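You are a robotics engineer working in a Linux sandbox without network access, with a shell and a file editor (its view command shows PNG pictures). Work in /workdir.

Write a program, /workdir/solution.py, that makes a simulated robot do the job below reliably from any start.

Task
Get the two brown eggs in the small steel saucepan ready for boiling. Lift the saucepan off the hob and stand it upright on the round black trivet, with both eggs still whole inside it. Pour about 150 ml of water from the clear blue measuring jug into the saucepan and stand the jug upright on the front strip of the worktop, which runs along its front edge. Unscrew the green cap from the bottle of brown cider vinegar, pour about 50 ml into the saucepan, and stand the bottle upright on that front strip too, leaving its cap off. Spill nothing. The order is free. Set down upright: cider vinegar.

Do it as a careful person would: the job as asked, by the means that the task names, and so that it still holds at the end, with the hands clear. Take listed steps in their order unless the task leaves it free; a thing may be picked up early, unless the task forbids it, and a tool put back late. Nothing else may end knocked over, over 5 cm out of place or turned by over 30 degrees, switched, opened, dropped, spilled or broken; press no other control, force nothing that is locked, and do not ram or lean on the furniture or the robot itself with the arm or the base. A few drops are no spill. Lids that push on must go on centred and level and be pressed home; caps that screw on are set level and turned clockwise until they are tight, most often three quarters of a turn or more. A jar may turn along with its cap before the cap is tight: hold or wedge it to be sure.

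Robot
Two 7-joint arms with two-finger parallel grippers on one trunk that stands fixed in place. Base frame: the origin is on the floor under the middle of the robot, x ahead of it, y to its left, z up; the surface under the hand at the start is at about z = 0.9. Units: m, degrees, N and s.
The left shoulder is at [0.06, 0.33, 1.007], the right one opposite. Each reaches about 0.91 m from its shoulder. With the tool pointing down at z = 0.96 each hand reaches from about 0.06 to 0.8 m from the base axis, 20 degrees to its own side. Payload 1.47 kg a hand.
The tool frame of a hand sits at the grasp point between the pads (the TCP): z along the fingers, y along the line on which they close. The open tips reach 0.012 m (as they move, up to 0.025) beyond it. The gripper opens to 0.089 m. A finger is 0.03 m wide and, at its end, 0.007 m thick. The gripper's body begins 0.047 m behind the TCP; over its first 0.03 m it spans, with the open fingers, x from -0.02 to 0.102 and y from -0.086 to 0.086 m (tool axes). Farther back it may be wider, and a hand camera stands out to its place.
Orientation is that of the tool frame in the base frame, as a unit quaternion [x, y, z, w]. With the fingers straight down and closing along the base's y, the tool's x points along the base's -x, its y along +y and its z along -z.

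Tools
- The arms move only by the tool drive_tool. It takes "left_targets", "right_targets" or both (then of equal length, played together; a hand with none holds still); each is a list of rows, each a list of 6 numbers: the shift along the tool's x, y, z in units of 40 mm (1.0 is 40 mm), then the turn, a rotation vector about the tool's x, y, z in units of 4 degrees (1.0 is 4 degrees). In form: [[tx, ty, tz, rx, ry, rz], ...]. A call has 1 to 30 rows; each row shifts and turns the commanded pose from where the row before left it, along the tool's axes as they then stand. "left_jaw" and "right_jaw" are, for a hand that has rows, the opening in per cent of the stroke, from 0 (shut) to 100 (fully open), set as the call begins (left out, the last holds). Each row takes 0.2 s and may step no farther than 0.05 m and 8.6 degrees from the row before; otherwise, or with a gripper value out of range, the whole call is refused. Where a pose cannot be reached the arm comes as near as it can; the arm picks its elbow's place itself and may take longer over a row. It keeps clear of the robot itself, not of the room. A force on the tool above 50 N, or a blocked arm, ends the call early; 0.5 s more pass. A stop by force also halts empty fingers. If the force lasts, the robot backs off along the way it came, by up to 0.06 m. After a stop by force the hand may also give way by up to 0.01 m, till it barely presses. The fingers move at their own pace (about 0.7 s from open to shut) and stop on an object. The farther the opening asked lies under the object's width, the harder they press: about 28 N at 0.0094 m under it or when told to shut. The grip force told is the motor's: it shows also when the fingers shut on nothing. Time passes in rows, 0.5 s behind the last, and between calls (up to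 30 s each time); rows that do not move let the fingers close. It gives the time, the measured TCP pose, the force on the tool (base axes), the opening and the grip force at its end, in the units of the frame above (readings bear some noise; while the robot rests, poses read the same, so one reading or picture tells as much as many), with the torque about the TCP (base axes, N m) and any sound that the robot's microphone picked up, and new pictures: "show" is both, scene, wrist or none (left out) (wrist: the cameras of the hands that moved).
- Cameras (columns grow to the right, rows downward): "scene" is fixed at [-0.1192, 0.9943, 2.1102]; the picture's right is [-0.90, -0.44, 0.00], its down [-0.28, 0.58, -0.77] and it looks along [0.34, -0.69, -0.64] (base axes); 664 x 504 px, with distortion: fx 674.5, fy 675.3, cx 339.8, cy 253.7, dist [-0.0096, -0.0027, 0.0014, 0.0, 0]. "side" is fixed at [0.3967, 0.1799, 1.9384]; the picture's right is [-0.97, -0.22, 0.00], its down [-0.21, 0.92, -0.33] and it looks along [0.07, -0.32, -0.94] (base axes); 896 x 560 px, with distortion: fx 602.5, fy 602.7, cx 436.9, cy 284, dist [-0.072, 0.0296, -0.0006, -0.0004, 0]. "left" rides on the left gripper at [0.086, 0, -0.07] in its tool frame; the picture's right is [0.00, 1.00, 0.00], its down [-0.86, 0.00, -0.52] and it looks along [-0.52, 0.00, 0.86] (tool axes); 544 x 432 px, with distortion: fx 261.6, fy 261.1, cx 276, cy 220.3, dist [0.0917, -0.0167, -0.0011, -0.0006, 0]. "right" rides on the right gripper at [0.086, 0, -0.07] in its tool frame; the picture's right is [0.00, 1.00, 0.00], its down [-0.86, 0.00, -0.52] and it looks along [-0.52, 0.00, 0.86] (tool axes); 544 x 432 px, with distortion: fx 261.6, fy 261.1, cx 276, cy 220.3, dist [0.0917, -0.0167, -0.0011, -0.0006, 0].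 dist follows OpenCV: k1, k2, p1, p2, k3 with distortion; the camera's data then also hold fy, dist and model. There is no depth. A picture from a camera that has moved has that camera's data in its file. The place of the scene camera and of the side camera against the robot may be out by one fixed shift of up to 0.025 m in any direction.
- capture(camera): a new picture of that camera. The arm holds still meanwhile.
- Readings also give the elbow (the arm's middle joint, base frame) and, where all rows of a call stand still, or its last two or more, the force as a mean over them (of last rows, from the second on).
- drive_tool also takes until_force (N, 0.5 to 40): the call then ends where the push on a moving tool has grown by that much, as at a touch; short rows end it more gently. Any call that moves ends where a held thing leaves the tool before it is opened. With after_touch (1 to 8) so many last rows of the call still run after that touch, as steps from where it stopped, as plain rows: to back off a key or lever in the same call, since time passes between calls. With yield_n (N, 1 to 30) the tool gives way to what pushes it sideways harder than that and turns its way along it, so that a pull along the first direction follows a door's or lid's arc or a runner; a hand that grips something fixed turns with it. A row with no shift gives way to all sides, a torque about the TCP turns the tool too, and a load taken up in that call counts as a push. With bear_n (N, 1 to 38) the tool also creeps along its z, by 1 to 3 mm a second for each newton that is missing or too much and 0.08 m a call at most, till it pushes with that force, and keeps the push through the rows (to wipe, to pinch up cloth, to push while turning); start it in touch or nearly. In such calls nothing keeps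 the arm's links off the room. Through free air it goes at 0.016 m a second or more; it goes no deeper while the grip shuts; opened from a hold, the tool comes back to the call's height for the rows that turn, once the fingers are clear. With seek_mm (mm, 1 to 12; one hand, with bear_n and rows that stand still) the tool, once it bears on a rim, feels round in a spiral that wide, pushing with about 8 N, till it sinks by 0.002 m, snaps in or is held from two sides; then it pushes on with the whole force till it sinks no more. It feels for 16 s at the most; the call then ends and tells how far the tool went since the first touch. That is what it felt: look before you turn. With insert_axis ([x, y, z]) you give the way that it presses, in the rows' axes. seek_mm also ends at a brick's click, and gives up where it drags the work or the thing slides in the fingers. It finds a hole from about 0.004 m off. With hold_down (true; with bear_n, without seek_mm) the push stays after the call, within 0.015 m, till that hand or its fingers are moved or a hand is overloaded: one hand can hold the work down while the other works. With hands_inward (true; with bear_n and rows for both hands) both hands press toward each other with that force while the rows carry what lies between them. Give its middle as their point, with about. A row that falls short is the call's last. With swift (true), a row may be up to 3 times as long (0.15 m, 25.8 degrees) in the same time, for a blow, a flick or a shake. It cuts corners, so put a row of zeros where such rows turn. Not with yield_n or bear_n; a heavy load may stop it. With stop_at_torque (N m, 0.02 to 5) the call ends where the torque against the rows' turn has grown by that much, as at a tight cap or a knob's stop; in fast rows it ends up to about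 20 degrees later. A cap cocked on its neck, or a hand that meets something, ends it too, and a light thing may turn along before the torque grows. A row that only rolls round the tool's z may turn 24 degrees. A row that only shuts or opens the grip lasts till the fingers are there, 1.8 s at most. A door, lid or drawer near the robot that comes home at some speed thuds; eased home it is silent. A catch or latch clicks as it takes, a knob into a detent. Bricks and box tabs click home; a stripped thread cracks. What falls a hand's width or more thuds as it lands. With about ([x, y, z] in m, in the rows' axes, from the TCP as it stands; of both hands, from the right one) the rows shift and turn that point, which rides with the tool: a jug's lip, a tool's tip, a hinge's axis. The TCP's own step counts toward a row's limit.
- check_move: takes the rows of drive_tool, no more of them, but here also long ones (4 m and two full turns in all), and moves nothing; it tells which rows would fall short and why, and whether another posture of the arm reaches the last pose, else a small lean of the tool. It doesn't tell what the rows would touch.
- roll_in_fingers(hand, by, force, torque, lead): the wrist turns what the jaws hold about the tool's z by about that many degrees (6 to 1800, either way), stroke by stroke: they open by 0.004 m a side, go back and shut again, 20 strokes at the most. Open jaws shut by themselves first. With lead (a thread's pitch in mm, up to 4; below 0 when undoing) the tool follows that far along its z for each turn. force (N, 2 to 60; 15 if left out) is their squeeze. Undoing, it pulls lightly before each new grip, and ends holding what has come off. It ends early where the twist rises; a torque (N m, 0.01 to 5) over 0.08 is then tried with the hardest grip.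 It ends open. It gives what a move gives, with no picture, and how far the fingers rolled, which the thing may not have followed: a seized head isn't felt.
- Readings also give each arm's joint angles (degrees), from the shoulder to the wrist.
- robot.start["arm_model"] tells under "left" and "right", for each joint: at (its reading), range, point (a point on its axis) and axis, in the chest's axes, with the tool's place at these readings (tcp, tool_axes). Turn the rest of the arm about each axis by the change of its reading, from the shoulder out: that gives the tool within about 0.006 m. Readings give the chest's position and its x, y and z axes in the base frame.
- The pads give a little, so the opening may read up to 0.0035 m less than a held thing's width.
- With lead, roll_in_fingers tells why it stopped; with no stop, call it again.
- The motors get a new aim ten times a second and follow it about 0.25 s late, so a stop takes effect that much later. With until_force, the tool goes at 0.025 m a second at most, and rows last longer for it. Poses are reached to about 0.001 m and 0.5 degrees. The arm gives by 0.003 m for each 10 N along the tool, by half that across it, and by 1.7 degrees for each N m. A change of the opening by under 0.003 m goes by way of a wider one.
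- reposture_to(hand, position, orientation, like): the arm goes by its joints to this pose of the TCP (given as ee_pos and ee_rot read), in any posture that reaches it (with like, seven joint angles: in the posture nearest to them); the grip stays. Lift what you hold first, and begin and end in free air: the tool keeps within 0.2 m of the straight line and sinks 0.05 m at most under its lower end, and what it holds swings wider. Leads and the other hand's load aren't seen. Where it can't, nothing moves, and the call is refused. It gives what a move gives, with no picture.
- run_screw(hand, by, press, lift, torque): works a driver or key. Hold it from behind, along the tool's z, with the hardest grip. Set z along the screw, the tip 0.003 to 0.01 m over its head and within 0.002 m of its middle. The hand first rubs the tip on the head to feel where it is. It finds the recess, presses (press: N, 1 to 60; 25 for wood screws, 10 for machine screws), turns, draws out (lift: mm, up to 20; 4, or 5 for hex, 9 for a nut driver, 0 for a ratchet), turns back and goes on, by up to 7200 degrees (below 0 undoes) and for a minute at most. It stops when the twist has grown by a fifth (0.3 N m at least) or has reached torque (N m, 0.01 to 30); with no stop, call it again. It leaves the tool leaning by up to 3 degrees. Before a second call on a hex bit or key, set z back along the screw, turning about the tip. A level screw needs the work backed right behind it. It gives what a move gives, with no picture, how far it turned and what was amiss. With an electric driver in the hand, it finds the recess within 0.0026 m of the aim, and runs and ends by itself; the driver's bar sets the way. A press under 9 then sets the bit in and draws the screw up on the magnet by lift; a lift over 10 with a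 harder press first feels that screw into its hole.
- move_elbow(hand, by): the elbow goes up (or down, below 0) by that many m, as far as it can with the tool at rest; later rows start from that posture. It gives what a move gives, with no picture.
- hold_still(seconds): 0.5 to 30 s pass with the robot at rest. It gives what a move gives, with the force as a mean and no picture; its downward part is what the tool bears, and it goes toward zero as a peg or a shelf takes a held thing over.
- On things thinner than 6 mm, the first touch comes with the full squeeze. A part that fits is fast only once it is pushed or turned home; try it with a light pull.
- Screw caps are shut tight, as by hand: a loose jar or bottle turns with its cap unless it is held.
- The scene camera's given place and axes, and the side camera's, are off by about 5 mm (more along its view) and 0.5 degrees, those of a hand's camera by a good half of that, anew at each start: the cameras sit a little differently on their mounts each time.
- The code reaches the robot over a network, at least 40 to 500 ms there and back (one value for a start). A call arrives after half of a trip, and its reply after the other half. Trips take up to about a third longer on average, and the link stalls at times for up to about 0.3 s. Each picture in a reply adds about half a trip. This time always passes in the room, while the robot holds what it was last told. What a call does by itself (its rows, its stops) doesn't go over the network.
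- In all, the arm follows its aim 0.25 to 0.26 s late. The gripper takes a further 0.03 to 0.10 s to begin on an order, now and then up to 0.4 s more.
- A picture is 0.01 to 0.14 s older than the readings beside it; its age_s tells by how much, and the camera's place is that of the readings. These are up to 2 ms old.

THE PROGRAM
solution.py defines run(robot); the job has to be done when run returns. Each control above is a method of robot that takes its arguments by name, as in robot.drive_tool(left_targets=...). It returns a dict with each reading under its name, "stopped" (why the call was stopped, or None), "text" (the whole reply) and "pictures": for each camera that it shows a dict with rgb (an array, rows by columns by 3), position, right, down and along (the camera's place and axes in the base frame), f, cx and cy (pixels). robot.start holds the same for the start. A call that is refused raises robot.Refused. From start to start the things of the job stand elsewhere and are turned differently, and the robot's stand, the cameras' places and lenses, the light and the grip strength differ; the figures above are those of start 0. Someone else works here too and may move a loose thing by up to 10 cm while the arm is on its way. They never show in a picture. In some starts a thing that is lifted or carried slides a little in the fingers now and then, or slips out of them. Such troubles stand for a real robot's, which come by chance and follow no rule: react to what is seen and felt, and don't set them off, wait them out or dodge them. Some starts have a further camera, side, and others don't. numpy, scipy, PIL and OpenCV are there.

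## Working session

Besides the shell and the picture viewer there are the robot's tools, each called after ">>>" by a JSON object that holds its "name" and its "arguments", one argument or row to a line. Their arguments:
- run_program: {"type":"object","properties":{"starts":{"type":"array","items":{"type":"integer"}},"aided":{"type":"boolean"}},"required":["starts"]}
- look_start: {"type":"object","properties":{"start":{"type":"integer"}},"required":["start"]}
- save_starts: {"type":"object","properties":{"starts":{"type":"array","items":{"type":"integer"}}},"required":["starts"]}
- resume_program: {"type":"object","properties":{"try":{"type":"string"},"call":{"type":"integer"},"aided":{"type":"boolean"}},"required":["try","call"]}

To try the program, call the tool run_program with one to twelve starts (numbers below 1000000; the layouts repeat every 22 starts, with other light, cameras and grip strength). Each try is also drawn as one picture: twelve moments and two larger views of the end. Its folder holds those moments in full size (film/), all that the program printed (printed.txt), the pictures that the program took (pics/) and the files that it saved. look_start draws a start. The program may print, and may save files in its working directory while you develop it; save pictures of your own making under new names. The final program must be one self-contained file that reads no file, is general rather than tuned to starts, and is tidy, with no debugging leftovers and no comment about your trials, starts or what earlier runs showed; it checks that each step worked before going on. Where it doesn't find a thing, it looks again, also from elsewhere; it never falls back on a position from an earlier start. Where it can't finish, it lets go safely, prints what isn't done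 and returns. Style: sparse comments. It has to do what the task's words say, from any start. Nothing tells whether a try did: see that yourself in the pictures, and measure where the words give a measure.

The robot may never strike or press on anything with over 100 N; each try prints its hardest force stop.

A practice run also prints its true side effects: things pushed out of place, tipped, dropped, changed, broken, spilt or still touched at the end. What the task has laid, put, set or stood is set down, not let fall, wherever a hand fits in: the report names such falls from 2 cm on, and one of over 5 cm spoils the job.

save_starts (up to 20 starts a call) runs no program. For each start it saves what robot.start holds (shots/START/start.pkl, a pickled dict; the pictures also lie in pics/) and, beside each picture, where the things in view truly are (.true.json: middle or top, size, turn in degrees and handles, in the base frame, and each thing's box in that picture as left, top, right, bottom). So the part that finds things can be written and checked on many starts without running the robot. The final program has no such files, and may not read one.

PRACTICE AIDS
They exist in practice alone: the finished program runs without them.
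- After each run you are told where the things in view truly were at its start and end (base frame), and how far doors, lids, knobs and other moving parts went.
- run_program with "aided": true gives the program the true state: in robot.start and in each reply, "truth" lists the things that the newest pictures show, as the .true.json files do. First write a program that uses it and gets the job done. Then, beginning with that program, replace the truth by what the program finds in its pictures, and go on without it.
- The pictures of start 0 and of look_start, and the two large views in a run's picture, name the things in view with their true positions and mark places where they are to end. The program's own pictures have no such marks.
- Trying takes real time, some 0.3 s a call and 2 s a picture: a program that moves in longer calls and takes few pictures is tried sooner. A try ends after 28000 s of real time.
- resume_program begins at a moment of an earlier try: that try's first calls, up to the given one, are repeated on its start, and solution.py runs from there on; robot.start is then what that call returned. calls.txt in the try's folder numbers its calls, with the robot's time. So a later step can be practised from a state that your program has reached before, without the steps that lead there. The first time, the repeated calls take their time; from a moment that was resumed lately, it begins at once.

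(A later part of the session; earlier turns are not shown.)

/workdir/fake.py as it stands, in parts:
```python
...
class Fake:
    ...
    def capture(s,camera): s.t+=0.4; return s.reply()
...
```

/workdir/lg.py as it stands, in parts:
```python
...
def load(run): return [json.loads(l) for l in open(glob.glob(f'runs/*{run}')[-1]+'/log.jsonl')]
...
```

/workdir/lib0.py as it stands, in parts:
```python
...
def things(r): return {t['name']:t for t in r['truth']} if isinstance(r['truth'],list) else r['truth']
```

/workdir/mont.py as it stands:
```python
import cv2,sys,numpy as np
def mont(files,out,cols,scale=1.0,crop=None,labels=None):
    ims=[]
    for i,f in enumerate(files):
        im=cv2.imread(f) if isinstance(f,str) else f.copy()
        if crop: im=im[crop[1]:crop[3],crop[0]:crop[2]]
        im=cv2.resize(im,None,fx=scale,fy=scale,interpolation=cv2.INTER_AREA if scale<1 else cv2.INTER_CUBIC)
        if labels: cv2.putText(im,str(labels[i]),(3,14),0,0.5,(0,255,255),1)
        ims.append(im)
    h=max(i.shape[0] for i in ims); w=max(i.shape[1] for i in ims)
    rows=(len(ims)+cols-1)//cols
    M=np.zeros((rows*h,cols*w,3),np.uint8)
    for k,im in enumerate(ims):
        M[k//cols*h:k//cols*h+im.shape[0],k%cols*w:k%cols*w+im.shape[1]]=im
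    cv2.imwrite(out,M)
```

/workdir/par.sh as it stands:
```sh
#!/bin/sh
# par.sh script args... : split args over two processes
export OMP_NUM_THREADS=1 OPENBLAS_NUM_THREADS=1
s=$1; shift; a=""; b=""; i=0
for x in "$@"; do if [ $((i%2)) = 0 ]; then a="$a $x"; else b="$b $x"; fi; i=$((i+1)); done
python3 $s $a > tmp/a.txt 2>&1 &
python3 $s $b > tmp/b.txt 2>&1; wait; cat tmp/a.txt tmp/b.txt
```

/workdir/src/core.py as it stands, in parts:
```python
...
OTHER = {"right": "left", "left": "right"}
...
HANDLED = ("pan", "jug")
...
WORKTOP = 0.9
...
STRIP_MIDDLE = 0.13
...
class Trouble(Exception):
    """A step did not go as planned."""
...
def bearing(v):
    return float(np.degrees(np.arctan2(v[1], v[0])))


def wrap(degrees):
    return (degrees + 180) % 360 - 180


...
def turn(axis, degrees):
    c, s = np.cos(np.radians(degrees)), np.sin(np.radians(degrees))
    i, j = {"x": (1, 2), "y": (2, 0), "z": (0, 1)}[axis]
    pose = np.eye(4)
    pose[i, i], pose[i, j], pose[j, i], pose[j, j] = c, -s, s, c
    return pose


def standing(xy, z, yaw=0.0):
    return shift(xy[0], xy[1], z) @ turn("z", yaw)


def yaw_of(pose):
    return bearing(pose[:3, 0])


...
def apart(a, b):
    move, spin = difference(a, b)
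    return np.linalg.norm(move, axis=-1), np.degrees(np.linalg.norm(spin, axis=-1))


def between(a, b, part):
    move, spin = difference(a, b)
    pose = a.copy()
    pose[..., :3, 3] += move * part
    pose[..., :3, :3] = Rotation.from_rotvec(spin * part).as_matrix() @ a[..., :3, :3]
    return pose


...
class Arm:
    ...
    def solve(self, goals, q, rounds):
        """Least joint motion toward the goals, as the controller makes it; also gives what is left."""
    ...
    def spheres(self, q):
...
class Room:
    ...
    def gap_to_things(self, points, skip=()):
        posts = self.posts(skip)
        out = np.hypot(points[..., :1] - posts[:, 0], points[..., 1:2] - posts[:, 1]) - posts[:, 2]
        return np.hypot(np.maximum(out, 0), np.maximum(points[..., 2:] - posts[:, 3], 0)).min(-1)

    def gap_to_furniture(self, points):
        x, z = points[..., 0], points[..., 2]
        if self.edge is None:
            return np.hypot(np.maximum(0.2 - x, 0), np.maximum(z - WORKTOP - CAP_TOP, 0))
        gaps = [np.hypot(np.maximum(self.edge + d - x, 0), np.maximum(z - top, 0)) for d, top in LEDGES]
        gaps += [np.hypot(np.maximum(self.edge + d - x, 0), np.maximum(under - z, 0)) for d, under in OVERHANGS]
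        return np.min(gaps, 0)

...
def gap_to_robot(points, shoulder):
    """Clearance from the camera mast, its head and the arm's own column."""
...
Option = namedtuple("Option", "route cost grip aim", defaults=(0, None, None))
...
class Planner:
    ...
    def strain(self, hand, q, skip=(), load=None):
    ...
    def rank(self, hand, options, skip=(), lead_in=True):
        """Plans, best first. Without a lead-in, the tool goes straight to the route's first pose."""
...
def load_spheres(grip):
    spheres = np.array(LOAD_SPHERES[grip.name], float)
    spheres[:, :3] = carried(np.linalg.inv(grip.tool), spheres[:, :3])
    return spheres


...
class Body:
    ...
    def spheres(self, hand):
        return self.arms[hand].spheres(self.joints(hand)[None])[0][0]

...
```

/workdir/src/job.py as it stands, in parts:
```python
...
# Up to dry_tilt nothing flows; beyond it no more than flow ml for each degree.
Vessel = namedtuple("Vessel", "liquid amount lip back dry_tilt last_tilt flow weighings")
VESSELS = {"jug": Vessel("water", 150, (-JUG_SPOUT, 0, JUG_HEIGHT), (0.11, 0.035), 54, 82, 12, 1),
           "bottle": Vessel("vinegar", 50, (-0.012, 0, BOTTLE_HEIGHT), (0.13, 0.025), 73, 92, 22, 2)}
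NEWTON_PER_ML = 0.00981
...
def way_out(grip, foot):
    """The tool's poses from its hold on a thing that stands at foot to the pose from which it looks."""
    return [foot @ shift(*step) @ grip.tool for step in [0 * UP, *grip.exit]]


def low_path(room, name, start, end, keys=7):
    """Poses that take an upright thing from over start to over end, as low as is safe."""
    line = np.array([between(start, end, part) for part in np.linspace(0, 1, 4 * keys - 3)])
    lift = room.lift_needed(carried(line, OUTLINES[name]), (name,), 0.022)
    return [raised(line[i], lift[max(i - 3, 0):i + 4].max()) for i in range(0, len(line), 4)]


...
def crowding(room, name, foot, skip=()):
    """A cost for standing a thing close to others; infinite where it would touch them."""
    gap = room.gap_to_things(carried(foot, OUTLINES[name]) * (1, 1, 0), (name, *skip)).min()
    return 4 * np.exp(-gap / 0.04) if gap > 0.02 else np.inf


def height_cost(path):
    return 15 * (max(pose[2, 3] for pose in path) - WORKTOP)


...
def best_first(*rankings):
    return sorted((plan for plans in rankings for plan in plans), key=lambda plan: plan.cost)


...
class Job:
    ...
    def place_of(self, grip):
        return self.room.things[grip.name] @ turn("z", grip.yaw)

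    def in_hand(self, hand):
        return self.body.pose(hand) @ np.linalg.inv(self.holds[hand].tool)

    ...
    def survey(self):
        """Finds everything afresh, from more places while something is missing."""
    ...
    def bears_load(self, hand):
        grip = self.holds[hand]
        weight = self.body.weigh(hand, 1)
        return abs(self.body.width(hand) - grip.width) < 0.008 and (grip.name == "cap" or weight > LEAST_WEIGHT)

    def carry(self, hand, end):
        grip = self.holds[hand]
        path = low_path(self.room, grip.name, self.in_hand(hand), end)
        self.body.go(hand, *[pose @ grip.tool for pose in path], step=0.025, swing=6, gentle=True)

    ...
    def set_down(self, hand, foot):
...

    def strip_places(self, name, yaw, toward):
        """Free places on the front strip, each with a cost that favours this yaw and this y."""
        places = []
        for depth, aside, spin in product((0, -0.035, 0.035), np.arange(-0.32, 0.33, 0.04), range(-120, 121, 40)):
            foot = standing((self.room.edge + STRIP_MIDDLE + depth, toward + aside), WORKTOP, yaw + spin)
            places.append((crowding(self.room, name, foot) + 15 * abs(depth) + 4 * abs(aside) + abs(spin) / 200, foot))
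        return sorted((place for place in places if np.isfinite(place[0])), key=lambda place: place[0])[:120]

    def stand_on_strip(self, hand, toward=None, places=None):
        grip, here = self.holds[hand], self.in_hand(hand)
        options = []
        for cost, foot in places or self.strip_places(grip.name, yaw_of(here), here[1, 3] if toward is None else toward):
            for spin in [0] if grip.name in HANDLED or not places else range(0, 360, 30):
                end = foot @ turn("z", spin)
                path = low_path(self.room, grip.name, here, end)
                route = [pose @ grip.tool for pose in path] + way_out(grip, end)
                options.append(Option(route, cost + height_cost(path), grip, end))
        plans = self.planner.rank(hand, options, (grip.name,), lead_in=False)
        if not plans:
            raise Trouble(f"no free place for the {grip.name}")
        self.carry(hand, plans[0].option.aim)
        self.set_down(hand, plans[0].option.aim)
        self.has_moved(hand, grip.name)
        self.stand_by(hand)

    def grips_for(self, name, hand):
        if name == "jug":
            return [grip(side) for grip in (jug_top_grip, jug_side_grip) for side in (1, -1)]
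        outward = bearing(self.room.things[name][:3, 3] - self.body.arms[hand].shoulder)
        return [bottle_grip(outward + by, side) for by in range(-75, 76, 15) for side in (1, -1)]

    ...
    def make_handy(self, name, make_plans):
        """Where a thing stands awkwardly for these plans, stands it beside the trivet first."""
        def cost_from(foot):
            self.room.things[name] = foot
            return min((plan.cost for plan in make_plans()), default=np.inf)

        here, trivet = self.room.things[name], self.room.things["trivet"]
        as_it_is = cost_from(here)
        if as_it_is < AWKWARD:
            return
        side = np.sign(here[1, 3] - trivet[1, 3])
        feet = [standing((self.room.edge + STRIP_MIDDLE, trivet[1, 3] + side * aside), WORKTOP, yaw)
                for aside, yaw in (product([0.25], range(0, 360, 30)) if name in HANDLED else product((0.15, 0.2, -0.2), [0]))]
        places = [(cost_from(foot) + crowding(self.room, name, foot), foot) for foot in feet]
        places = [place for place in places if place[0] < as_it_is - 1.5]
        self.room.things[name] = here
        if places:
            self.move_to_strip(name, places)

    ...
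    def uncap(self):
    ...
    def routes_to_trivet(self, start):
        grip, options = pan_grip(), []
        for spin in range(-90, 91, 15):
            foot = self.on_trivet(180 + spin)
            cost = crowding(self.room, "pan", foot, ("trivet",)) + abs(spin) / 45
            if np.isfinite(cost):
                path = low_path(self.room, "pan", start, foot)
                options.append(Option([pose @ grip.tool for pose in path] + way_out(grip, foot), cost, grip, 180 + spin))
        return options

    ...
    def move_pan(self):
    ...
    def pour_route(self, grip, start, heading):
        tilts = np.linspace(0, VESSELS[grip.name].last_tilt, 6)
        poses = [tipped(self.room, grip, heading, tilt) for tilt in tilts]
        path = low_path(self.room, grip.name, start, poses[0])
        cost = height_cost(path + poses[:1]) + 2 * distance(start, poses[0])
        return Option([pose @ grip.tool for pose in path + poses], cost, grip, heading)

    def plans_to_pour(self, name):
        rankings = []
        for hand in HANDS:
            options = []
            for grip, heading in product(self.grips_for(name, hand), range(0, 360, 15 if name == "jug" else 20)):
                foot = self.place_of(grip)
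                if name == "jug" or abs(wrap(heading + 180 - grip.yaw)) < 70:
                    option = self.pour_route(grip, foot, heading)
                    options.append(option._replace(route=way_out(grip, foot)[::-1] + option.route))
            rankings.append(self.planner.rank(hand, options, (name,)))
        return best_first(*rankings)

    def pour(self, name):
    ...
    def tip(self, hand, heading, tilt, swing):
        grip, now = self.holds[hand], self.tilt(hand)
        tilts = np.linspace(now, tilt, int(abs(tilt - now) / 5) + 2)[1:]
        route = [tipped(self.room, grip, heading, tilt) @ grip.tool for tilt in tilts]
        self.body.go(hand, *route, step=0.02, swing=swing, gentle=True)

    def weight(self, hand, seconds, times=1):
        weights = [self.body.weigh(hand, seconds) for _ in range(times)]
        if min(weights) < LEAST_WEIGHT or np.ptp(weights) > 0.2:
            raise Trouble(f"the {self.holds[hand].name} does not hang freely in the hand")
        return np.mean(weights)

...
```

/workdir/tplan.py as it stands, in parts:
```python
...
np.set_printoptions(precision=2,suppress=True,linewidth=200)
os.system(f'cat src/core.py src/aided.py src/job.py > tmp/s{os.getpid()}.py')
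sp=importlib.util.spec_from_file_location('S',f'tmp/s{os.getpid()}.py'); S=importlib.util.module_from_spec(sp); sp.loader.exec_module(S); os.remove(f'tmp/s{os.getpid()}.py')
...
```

```bash
cd /workdir && cat > tdbg.py <<'EOF'
import sys; n=int(sys.argv[1]); name=sys.argv[2]; sys.argv=sys.argv[:1]
exec(open('tplan.py').read())
notes=[]; f=Fake(n%22,S,jitter=J,seed=n); job=S.Job(f); job.survey(); job.uncap(); job.move_pan()
if name=='bottle': job.pour('jug')
print({k:(p[:3,3].round(3),round(S.yaw_of(p))) for k,p in job.room.things.items()},job.room.edge)
P=job.planner; from itertools import product
def detail(hand,opt,q):
    arm=job.body.arms[hand]; q=q[None]; out=[]
    for i in range(len(opt.route)-1):
        for u in (.25,.5,.75,1): q,left=arm.solve(S.between(opt.route[i],opt.route[i+1],u)[None],q,5)
        sp=arm.spheres(q)[0]; g=[job.room.gap_to_furniture(sp),job.room.gap_to_things(sp,(name,)),S.gap_to_robot(sp,arm.shoulder)+.01,(np.linalg.norm(sp[:,:,None]-job.body.spheres(S.OTHER[hand]),axis=-1)-S.ARM_RADII).min(-1)]
        g=[(x-S.ARM_RADII)[0] for x in g]
        print('  ',i+1,opt.route[i+1][:3,3],q[0].round(),'left %.3f'%left[0],[(int(x.argmin()),float(x.min().round(3))) for x in g],'elb %.2f'%sp[0,2,2],P.strain(hand,q,(name,)).round(1),P.strain(hand,q,(name,),S.load_spheres(opt.grip)[None]).round(1))
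for hand in S.HANDS:
    for grip in job.grips_for(name,hand):
        foot=job.place_of(grip); pl=P.rank(hand,[S.Option(S.way_out(grip,foot)[::-1],0,grip)],(name,))
        if not pl: continue
        res=[]
        for hd in range(0,360,20):
            if name=='bottle' and abs(S.wrap(hd+180-grip.yaw))>100: continue
            o=job.pour_route(grip,foot,hd); r=P.rank(hand,[o._replace(route=S.way_out(grip,foot)[::-1]+o.route)],(name,))
            if r: res.append((round(float(r[0].cost),1),round(o.cost,1),hd))
        print(hand,grip.jaw,round(grip.yaw)%360,round(S.bearing((foot@grip.tool)[:3,2]+(foot@grip.tool)[:3,0])),'take %.1f'%pl[0].cost,sorted(res)[:4])
r=job.plans_to_pour(name)
if r: print(r[0].cost,r[0].option.cost); detail(r[0].hand,r[0].option,r[0].posture)
EOF
export OMP_NUM_THREADS=1; (python3 tdbg.py 13 bottle > tmp/d1.txt 2>&1 &  python3 tdbg.py 14 bottle > tmp/d2.txt 2>&1; wait); cat tmp/d1.txt tmp/d2.txt
```

```text
{'trivet': (array([0.35, 0.16, 0.9 ]), 0), 'pan': (array([0.35, 0.15, 0.92]), -165), 'jug': (array([ 0.39, -0.17,  0.9 ]), -45), 'bottle': (array([0.45, 0.33, 0.9 ]), 0), 'cap': (array([0.38, 0.53, 0.9 ]), 0)} 0.255
right 100 29 119 take 2.6 []
right 100 209 119 take 2.6 [(5.6, np.float64(2.9), 40), (6.0, np.float64(2.8), 0), (6.3, np.float64(2.5), 80), (6.6, np.float64(2.8), 20)]
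left 100 195 -75 take 0.7 [(4.8, np.float64(1.0), 300), (8.0, np.float64(2.8), 0)]
left 100 15 -75 take 0.7 []
left 100 210 -60 take 0.6 [(4.8, np.float64(1.0), 300), (7.9, np.float64(2.8), 0)]
left 100 30 -60 take 0.6 []
left 100 225 -45 take 1.2 [(8.2, np.float64(2.8), 0)]
left 100 45 -45 take 1.2 []
left 100 240 -30 take 9.2 [(12.0, np.float64(2.8), 0)]
left 100 60 -30 take 9.2 []
5.569287340159427 2.8612829843343257
   1 [0.5  0.25 0.99] [  47.   53.  -22.   66.   98.   90. -116.] left 0.000 [(8, 0.023), (13, 0.027), (1, 0.259), (15, 0.33)] elb 1.15 [1.6] [1.6]
   2 [0.45 0.33 0.99] [  53.   56.  -20.   60.  101.   82. -112.] left 0.000 [(7, 0.03), (13, 0.025), (1, 0.246), (11, 0.274)] elb 1.13 [1.6] [1.6]
   3 [0.45 0.33 1.01] [  53.   55.  -21.   59.  100.   82. -110.] left 0.000 [(7, 0.051), (13, 0.032), (1, 0.246), (11, 0.26)] elb 1.14 [1.1] [1.1]
   4 [0.42 0.29 1.09] [  56.   38.  -23.   75.   96.   85. -110.] left 0.000 [(7, 0.136), (13, 0.08), (1, 0.245), (11, 0.248)] elb 1.21 [0.1] [0.1]
   5 [0.38 0.24 1.11] [  59.   27.  -24.   89.   92.   87. -113.] left 0.000 [(0, 0.152), (15, 0.095), (2, 0.235), (15, 0.243)] elb 1.25 [0.1] [0.1]
   6 [0.35 0.2  1.12] [  60.   16.  -25.  101.   88.   87. -116.] left 0.000 [(0, 0.152), (15, 0.103), (2, 0.212), (15, 0.225)] elb 1.27 [0.] [0.]
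   7 [0.31 0.15 1.12] [  61.    7.  -26.  112.   83.   88. -118.] left 0.000 [(0, 0.152), (6, 0.091), (3, 0.208), (15, 0.216)] elb 1.29 [0.1] [0.1]
   8 [0.28 0.11 1.14] [  62.   -4.  -26.  121.   78.   87. -118.] left 0.000 [(0, 0.152), (7, 0.084), (3, 0.207), (15, 0.218)] elb 1.30 [0.1] [0.1]
   9 [0.24 0.06 1.14] [  60.  -14.  -26.  130.   73.   87. -117.] left 0.000 [(0, 0.152), (7, 0.08), (5, 0.209), (15, 0.23)] elb 1.30 [0.1] [0.1]
   10 [0.24 0.06 1.11] [  60.  -12.  -27.  132.   74.   87. -121.] left 0.000 [(0, 0.152), (7, 0.053), (5, 0.201), (15, 0.232)] elb 1.30 [0.2] [0.2]
   11 [0.23 0.05 1.08] [  60.  -11.  -27.  135.   72.   90. -107.] left 0.000 [(12, 0.149), (7, 0.026), (5, 0.19), (15, 0.235)] elb 1.30 [1.1] [1.1]
   12 [0.24 0.06 1.09] [ 60.  -4. -28. 129.  73.  96. -89.] left 0.000 [(12, 0.138), (7, 0.026), (5, 0.214), (15, 0.231)] elb 1.30 [1.1] [1.1]
   13 [0.24 0.06 1.1 ] [ 59.  -3. -29. 128.  74. 100. -71.] left 0.000 [(12, 0.133), (7, 0.027), (5, 0.219), (15, 0.229)] elb 1.30 [1.] [1.]
   14 [0.22 0.05 1.11] [ 59.  -5. -29. 129.  74. 103. -53.] left 0.000 [(12, 0.135), (7, 0.026), (5, 0.212), (15, 0.229)] elb 1.30 [1.1] [1.1]
   15 [0.22 0.05 1.13] [ 59.  -5. -29. 129.  77. 105. -34.] left 0.000 [(12, 0.143), (7, 0.026), (5, 0.212), (15, 0.229)] elb 1.30 [1.1] [1.1]
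{'trivet': (array([ 0.29, -0.15,  0.9 ]), 0), 'pan': (array([ 0.28, -0.15,  0.92]), 150), 'jug': (array([ 0.34, -0.43,  0.9 ]), -15), 'bottle': (array([0.36, 0.06, 0.9 ]), 0), 'cap': (array([0.34, 0.54, 0.9 ]), 0)} 0.20500000000000002
right 100 38 128 take 1.4 []
right 100 218 128 take 1.4 []
left 100 153 -117 take 1.4 [(4.3, np.float64(0.7), 280), (4.8, np.float64(2.7), 0), (5.1, np.float64(1.5), 300), (6.7, np.float64(2.6), 320)]
left 100 333 -117 take 1.4 []
left 100 168 -102 take 1.1 [(4.5, np.float64(0.7), 280), (4.7, np.float64(2.7), 0), (5.2, np.float64(1.5), 300), (6.7, np.float64(2.6), 320)]
left 100 348 -102 take 1.1 []
left 100 183 -87 take 1.9 [(5.0, np.float64(2.7), 0), (7.0, np.float64(1.5), 300), (7.1, np.float64(2.6), 320), (7.2, np.float64(2.7), 340)]
left 100 3 -87 take 1.9 [(12.3, np.float64(0.8), 200)]
left 100 273 3 take 7.6 [(10.4, np.float64(2.7), 0)]
left 100 93 3 take 7.6 [(10.0, np.float64(0.7), 240)]
4.32861080989658 0.6749343717326731
   1 [0.4  0.14 0.99] [ -15.   12.   10.  124.   58.  103. -142.] left 0.000 [(7, 0.035), (6, 0.197), (5, 0.231), (14, 0.494)] elb 1.28 [0.8] [0.8]
   2 [0.36 0.06 0.99] [  -9.    5.   16.  134.   67.   95. -141.] left 0.000 [(7, 0.052), (15, 0.135), (5, 0.195), (14, 0.404)] elb 1.29 [0.4] [0.4]
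   3 [0.36 0.06 1.01] [ -10.    2.   16.  133.   68.   97. -138.] left 0.000 [(7, 0.073), (15, 0.138), (5, 0.198), (14, 0.404)] elb 1.30 [0.2] [0.2]
   4 [0.34 0.05 1.02] [  -8.    6.   18.  128.   63.  100. -138.] left 0.000 [(7, 0.07), (15, 0.115), (5, 0.216), (14, 0.39)] elb 1.29 [0.2] [0.2]
   5 [0.32 0.04 1.02] [  -5.    9.   20.  124.   59.  103. -138.] left 0.000 [(7, 0.064), (15, 0.091), (5, 0.234), (15, 0.366)] elb 1.29 [0.2] [0.2]
   6 [0.31 0.03 1.02] [  -3.   13.   22.  119.   55.  105. -138.] left 0.000 [(7, 0.06), (15, 0.069), (12, 0.244), (15, 0.34)] elb 1.28 [0.3] [0.3]
   7 [0.29 0.01 1.02] [   0.   18.   24.  114.   51.  108. -137.] left 0.000 [(7, 0.059), (15, 0.048), (12, 0.251), (15, 0.314)] elb 1.27 [0.4] [0.4]
   8 [0.27 0.   1.02] [   3.   22.   26.  109.   47.  110. -137.] left 0.000 [(7, 0.06), (15, 0.03), (12, 0.26), (15, 0.289)] elb 1.26 [1.] [1.]
   9 [ 0.26 -0.01  1.02] [   7.   26.   29.  103.   43.  113. -135.] left 0.000 [(7, 0.066), (15, 0.018), (14, 0.268), (15, 0.264)] elb 1.25 [2.] [2.]
   10 [ 0.26 -0.01  1.01] [   7.   26.   29.  103.   43.  113. -136.] left 0.000 [(7, 0.062), (15, 0.015), (14, 0.268), (15, 0.264)] elb 1.25 [2.3] [2.3]
   11 [0.25 0.01 1.01] [   9.   26.   26.  103.   41.  116. -120.] left 0.000 [(7, 0.06), (13, 0.022), (14, 0.253), (15, 0.278)] elb 1.25 [1.5] [1.5]
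   12 [ 0.26 -0.01  1.01] [  13.   31.   25.   98.   41.  118. -100.] left 0.000 [(7, 0.049), (13, 0.01), (0, 0.271), (15, 0.27)] elb 1.24 [3.1] [3.1]
   13 [ 0.26 -0.    1.01] [ 16.  32.  22.  96.  40. 121. -83.] left 0.000 [(7, 0.038), (13, 0.023), (0, 0.271), (11, 0.277)] elb 1.23 [1.4] [1.4]
   14 [0.25 0.01 1.01] [ 17.  32.  19.  97.  40. 124. -67.] left 0.000 [(7, 0.029), (11, 0.019), (0, 0.271), (11, 0.276)] elb 1.23 [1.7] [1.7]
   15 [0.25 0.01 1.04] [ 18.  31.  17.  96.  44. 130. -47.] left 0.000 [(7, 0.044), (11, 0.02), (0, 0.271), (11, 0.275)] elb 1.23 [1.6] [1.6]
```

```bash
cd /workdir && python3 - <<'EOF'
s=open('src/job.py').read()
old=s[s.index("    def strip_places("):s.index("        self.carry(hand, plans[0].option.aim)\n        self.set_down(hand, plans[0].option.aim)")]
new='''    def strip_places(self, name, yaw, toward):
        """Free places on the front strip, each with a cost that favours this yaw and this y."""
        places = []
        for depth, y, spin in product((0, -0.035, 0.035), np.arange(-0.68, 0.69, 0.04), range(-120, 121, 40)):
            foot = standing((self.room.edge + STRIP_MIDDLE + depth, y), WORKTOP, yaw + spin)
            places.append((crowding(self.room, name, foot) + 15 * abs(depth) + 4 * abs(y - toward) + abs(spin) / 200, foot))
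        return sorted((place for place in places if np.isfinite(place[0])), key=lambda place: place[0])

    def plans_to_stand(self, hand, places):
        grip, here, options = self.holds[hand], self.in_hand(hand), []
        for cost, foot in places:
            path = low_path(self.room, grip.name, here, foot)
            route = [pose @ grip.tool for pose in path] + way_out(grip, foot)
            options.append(Option(route, cost + height_cost(path), grip, foot))
        return self.planner.rank(hand, options, (grip.name,), lead_in=False)

    def stand_on_strip(self, hand, toward=None, places=None):
        grip, here = self.holds[hand], self.in_hand(hand)
        places = places or self.strip_places(grip.name, yaw_of(here), here[1, 3] if toward is None else toward)
        plans = []
        for begin in range(0, len(places), 120):
            if not plans or plans[0].cost > places[begin][0] + 3:
                plans = best_first(plans, self.plans_to_stand(hand, places[begin:begin + 120]))
        if not plans:
            raise Trouble(f"no free place for the {grip.name}")
'''
s=s.replace(old,new)
s=s.replace('''        places = [place for place in places if place[0] < as_it_is - 1.5]
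''','''        places = [(cost, foot @ turn("z", spin)) for cost, foot in places if cost < as_it_is - 1.5
                  for spin in ([0] if name in HANDLED else range(0, 360, 30))]
''')
s=s.replace("abs(wrap(heading + 180 - grip.yaw)) < 70","abs(wrap(heading + 180 - grip.yaw)) < 95")
s=s.replace("cost = crowding(self.room, \"pan\", foot, (\"trivet\",)) + abs(spin) / 45","cost = crowding(self.room, \"pan\", foot, (\"trivet\",)) + abs(spin - 15) / 45")
open('src/job.py','w').write(s)
EOF
(./par.sh tplan.py $(seq 0 21) > tmp/all.txt 2>&1 &) ; python3 - <<'EOF'
import glob,json
from mont import mont
from lg import load
L={e['n']:e for e in load('start101') if 'reply' in e}
fs=sorted(f for f in glob.glob('runs/006_start101/pics/*.png') if '/000_' not in f)
lab=[f.split('/')[-1][:5]+' '+'>'.join(L[int(f.split('/')[-1][:3])]['stack'][-4:-1]) for f in fs]
mont(fs[:20],'v/m.png',5,0.7,labels=lab)
print(lab)
EOF
```

```text
Traceback (most recent call last):
  File "<stdin>", line 6, in <module>
KeyError: 224
```

View /workdir/v/m.png

```text
The path /workdir/v/m.png does not exist. Please provide a valid path.
```

```bash
cd /workdir && cat runs/006_start101/printed.txt | tail -5; tail -3 runs/006_start101/calls.txt; wc -l runs/006_start101/log.jsonl; python3 lg.py start101 200 240 | cut -c1-200 | tail; ls -la runs/006_start101 runs/006_start114
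```

```text
Trying again: left hand: the arm fell short
The eggs are ready for boiling.
200 711.1 s reposture_to
201 713.0 s reposture_to
202 715.3 s reposture_to
203 runs/006_start101/log.jsonl
200 t711 r1782 repos survey>stand_by>go_to_any>enter right [ 0.33  -0.266  1.3  ] q[51, -51, -37, 109, 20, 90, -62] w0.071 F[0.5, -0.5, 0.7]
201 t713 r1785 repos survey>stand_by>go_to_any>enter left [0.292 0.393 1.416] q[43, -47, -30, 78, 4, 104, -25] w0.089 F[-0.2, -0.1, -0.1]
202 t715 r1788 repos survey>stand_by>go_to_any>enter left [0.33  0.575 1.3  ] q[79, -45, -98, 50, 31, 135, -81] w0.089 F[0.3, 0.4, 0.2]
runs/006_start101:
total 2064
drwxr-xr-x  4 agent agent    4096 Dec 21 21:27 .
drwxr-xr-x 11 agent agent    4096 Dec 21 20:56 ..
-rw-r--r--  1 agent agent    4483 Jan  1  1970 calls.txt
drwxr-xr-x  2 agent agent    4096 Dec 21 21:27 film
-rw-r--r--  1 agent agent 1647388 Jan  1  1970 film.png
-rw-r--r--  1 agent agent  381599 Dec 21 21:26 log.jsonl
drwxr-xr-x  2 agent agent    4096 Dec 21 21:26 pics
-rw-r--r--  1 agent agent      76 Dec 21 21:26 printed.txt
-rw-r--r--  1 agent agent   45051 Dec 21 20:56 solution.py

runs/006_start114:
total 2028
drwxr-xr-x  4 agent agent    4096 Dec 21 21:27 .
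drwxr-xr-x 11 agent agent    4096 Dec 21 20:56 ..
-rw-r--r--  1 agent agent    4259 Jan  1  1970 calls.txt
drwxr-xr-x  2 agent agent    4096 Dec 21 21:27 film
-rw-r--r--  1 agent agent 1634192 Jan  1  1970 film.png
-rw-r--r--  1 agent agent  363260 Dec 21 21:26 log.jsonl
drwxr-xr-x  2 agent agent    4096 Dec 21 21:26 pics
-rw-r--r--  1 agent agent      32 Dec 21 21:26 printed.txt
-rw-r--r--  1 agent agent   45051 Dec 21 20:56 solution.py
```

```bash
cd /workdir && cat > data.py <<'EOF'
import glob,json,os,cv2,numpy as np
def picture(f):
    p={k:(np.array(v) if isinstance(v,list) else v) for k,v in json.load(open(f[:-4]+'.json')).items()}
    p['rgb']=cv2.imread(f)[...,::-1].copy(); return p
def looks(run):
    """(file, log entry) for each capture of a run"""
    d=glob.glob(f'runs/*{run}')[-1] if not os.path.isdir(run) else run
    L=[json.loads(l) for l in open(d+'/log.jsonl')]
    caps=[e for e in L if e.get('call')=='capture']
    fs=sorted((f for f in glob.glob(d+'/pics/*.png') if '/000_' not in f),key=lambda f:int(f.split('/')[-1].split('_')[0]))
    assert len(fs)==len(caps),(len(fs),len(caps))
    return list(zip(fs,caps))
EOF
python3 - <<'EOF'
from mont import mont
from data import *
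D=looks('start101')
mont([f for f,e in D[:20]],'v/m.png',5,0.7,labels=[f.split('/')[-1][:5]+' '+'>'.join(e['stack'][-4:-1]) for f,e in D])
print(D[0][1])
EOF
```

```text
{'n': 3, 'real': 8, 'call': 'capture', 'args': {'camera': 'right'}, 'stack': ['_run_module_as_main', '_run_code', 'survey', 'take'], 'reply': {'stopped': None, 'taken': ''}, 'truth': {'small saucepan': [[0.739, 0.105, 0.996], -176.0, 0], 'trivet': [[0.353, 0.156, 0.909], 65.0, 0], 'measuring jug': [[0.401, -0.168, 0.972], 10.0, 0], 'front worktop strip': [[0.385, 0.15, 0.9], -90.0, None], 'cider vinegar bottle': [[0.452, 0.332, 1.016], -102.0, 0], 'lid': [[0.452, 0.332, 1.127], -102.0, 0], 'cooker hood high fan button': [[0.586, -0.15, 1.69], None, None], 'cooker hood low fan button': [[0.586, -0.115, 1.69], None, None]}, 'text': ''}
```

View /workdir/v/m.png

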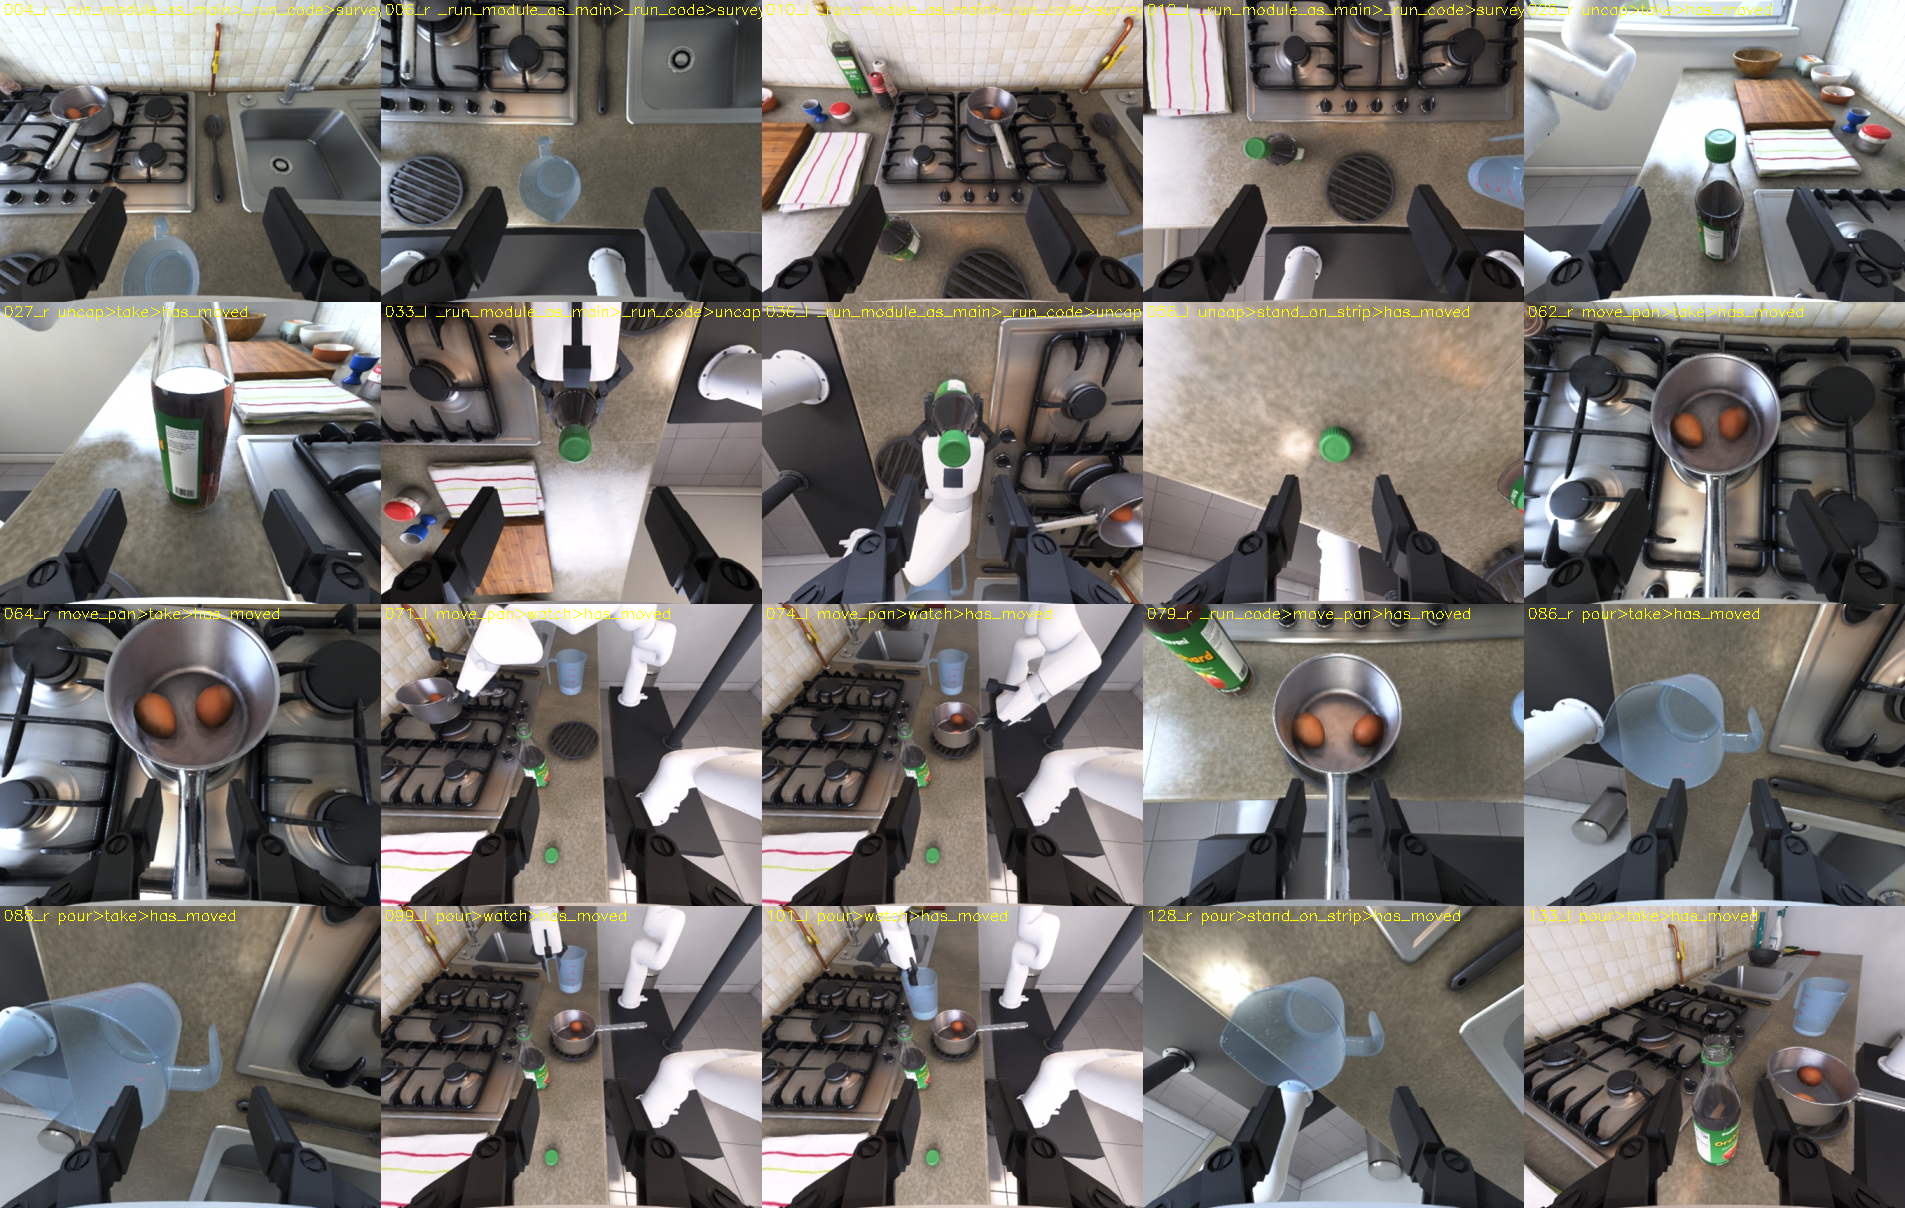

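```bash
cd /workdir && sleep 560; cat tmp/a.txt tmp/b.txt
```

```text
0  ok sim 779 cpu 46 r:bottle h98 >None c0.6 | l:cap h-20 >None c1.6 | r:pan h5 >165 c2.0 | r:jug80 h66 >135 c1.8 | l:bottle h-106 >300 c4.2 []
2  ok sim 780 cpu 44 r:bottle h76 >None c1.0 | l:cap h-70 >None c1.9 | r:pan h5 >165 c2.0 | r:jug80 h95 >120 c1.3 | l:bottle h-86 >300 c4.3 []
4  ok sim 807 cpu 96 r:bottle h41 >None c2.9 | l:cap h-70 >None c2.0 | l:pan h4 >210 c1.3 | r:jug80 h8 >None c0.2 | r:jug36 h-30 >75 c3.4 | l:bottle h-51 >320 c4.3 []
6  ok sim 781 cpu 40 r:bottle h40 >None c1.7 | l:cap h-70 >None c1.7 | l:pan h5 >195 c1.5 | r:jug80 h-69 >120 c1.7 | l:bottle h-70 >320 c4.3 []
8  ok sim 969 cpu 178 r:bottle h74 >None c1.6 | l:cap h-70 >None c1.7 | l:pan h4 >210 c1.3 | r:jug80 h32 >None c0.2 | l:jug80 h-175 >90 c1.8 | !left hand: the arm fell short | !no free place for the jug | r:jug80 h-61 >None c0.8 | l:jug80 h-145 >90 c2.3 | l:bottle h-49 >320 c4.1 ['BAD left 0.574 [  15.   70.  108.   42.  -90.  121. -173.]', 'BAD left 0.560 [  11.   72.  110.   49.  -90.  121. -173.]', 'BAD left 0.618 [  26.   62.  103.   23.  -90.  124. -173.]', 'BAD left 0.578 [ 16.  51.  25.  29.  -2.  93. -92.]', 'BAD left 0.357 [ 10.  27.  19.  29. -13.  99.  18.]', 'BAD left 0.224 [ -1.  17.  47.  27. -33. 117.  19.]', 'BAD left 0.112 [-23. -20.  22.  76.   9.  90.  -1.]']
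10  ok sim 781 cpu 46 r:bottle h80 >None c1.0 | l:cap h-70 >None c1.6 | r:pan h5 >165 c1.7 | r:jug80 h-63 >120 c1.5 | l:bottle h-99 >300 c4.3 []
12  ok sim 784 cpu 48 r:bottle h90 >None c0.6 | l:cap h-70 >None c1.8 | r:pan h4 >165 c2.4 | r:jug80 h147 >105 c2.5 | l:bottle h-94 >300 c4.4 []
14  ok sim 782 cpu 45 r:bottle h98 >None c1.0 | l:cap h-20 >None c1.6 | l:pan h4 >165 c3.1 | r:jug80 h-18 >165 c3.7 | l:bottle h-117 >280 c4.4 []
16  ok sim 780 cpu 44 r:bottle h68 >None c1.1 | l:cap h-100 >None c1.9 | l:pan h4 >210 c1.7 | r:jug80 h84 >135 c1.7 | l:bottle h-61 >300 c4.5 []
1  ok sim 777 cpu 46 r:bottle h82 >None c0.9 | l:cap h-70 >None c1.6 | r:pan h4 >180 c1.5 | r:jug80 h15 >120 c1.8 | l:bottle h-81 >320 c4.1 []
3  ok sim 781 cpu 44 r:bottle h86 >None c1.0 | l:cap h-70 >None c1.7 | l:pan h4 >195 c1.4 | r:jug80 h86 >120 c2.1 | l:bottle h-55 >300 c4.2 []
5  ok sim 787 cpu 41 r:bottle h22 >None c2.0 | l:cap h-70 >None c1.9 | l:pan h4 >195 c2.1 | r:jug80 h-173 >105 c3.9 | l:bottle h-64 >320 c4.3 []
7  ok sim 779 cpu 43 r:bottle h86 >None c0.9 | l:cap h-70 >None c1.7 | l:pan h4 >195 c1.1 | r:jug80 h48 >120 c2.1 | l:bottle h-61 >300 c4.2 []
9  ok sim 783 cpu 40 r:bottle h91 >None c0.8 | l:cap h10 >None c1.6 | r:pan h4 >195 c1.3 | r:jug80 h-133 >120 c3.3 | l:bottle h-71 >300 c4.1 []
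11  ok sim 781 cpu 43 r:bottle h75 >None c1.5 | l:cap h-100 >None c2.2 | r:pan h4 >180 c1.8 | r:jug80 h-71 >120 c1.3 | l:bottle h-82 >300 c4.4 []
13  ok sim 782 cpu 46 r:bottle h89 >None c0.7 | l:cap h-70 >None c1.6 | r:pan h4 >195 c1.3 | r:jug80 h105 >135 c1.8 | l:bottle h-74 >300 c4.8 []
15  ok sim 785 cpu 51 r:bottle h95 >None c0.6 | l:cap h-40 >None c1.7 | r:pan h5 >150 c2.1 | r:jug80 h117 >150 c2.3 | l:bottle h-89 >0 c4.8 []
17  ok sim 812 cpu 94 r:bottle h87 >None c0.8 | l:cap h-70 >None c1.7 | l:pan h4 >195 c1.3 | r:jug80 h-34 >None c0.5 | r:jug36 h90 >45 c2.4 | l:bottle h-57 >320 c4.3 []
19  ok sim 777 cpu 48 r:bottle h93 >None c0.9 | l:cap h-70 >None c1.7 | r:pan h4 >165 c3.0 | r:jug80 h-68 >75 c3.5 | l:bottle h-115 >300 c4.2 []
21  ok sim 813 cpu 96 r:bottle h90 >None c0.8 | l:cap h-70 >None c1.7 | l:pan h4 >210 c1.8 | r:jug80 h23 >None c0.2 | l:jug80 h-115 >60 c2.4 | l:bottle h-70 >300 c4.1 []
```

```bash
cd /workdir && python3 - <<'EOF'
s=open('src/job.py').read()
s=s.replace('''                if name == "jug" or abs(wrap(heading + 180 - grip.yaw)) < 95:
''','''                if abs(wrap(heading + 180 - yaw_of(foot))) < VESSELS[name].most_turn:
''')
s=s.replace('''        for cost, foot in places:
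            path = low_path(self.room, grip.name, here, foot)
            route = [pose @ grip.tool for pose in path] + way_out(grip, foot)
            options.append(Option(route, cost + height_cost(path), grip, foot))
''','''        for cost, foot in places:
            if apart(here, foot)[1] < 165:
                path = low_path(self.room, grip.name, here, foot)
                route = [pose @ grip.tool for pose in path] + way_out(grip, foot)
                options.append(Option(route, cost + height_cost(path), grip, foot))
''')
s=s.replace('"liquid amount lip back dry_tilt last_tilt flow weighings"','"liquid amount lip back most_turn dry_tilt last_tilt flow weighings"')
s=s.replace("(0.11, 0.035), 54,","(0.11, 0.035), 160, 54,").replace("(0.13, 0.025), 73,","(0.13, 0.025), 95, 73,")
open('src/job.py','w').write(s)
EOF
cat > src/fast.py <<'EOF'


def _dose(self, hand, heading):
    name = self.holds[hand].name
    try:
        self.tip(hand, heading, VESSELS[name].dry_tilt - 4, 4)
        self.weight(hand, 2)
        self.body.robot.capture(camera=OTHER[hand])
        self.body.robot.capture(camera=hand)
        self.poured.add(name)
    finally:
        if self.bears_load(hand):
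            self.tip(hand, heading, 0, 4)


Job.dose = _dose
_weight = Job.weight
Job.weight = lambda self, hand, seconds, times=1: _weight(self, hand, min(seconds, 2), 1)
_carry = Job.carry


def _carry_look(self, hand, end):
    self.body.robot.capture(camera=hand)
    _carry(self, hand, end)
    self.body.robot.capture(camera=hand)


Job.carry = _carry_look
EOF
./par.sh tplan.py 8 20; cat src/core.py src/aided.py src/job.py src/fast.py src/dev.py > solution.py
```

```text
8  ok sim 808 cpu 98 r:bottle h74 >None c1.7 | l:cap h-70 >None c1.7 | l:pan h4 >210 c1.4 | r:jug80 h32 >None c0.2 | r:jug36 h-30 >75 c3.2 | l:bottle h-49 >320 c4.2 []
20  ok sim 812 cpu 101 r:bottle h67 >None c1.6 | l:cap h-70 >None c1.9 | l:pan h4 >195 c1.5 | r:jug80 h62 >None c0.5 | r:jug36 h90 >45 c2.4 | l:bottle h-63 >320 c4.2 []
```

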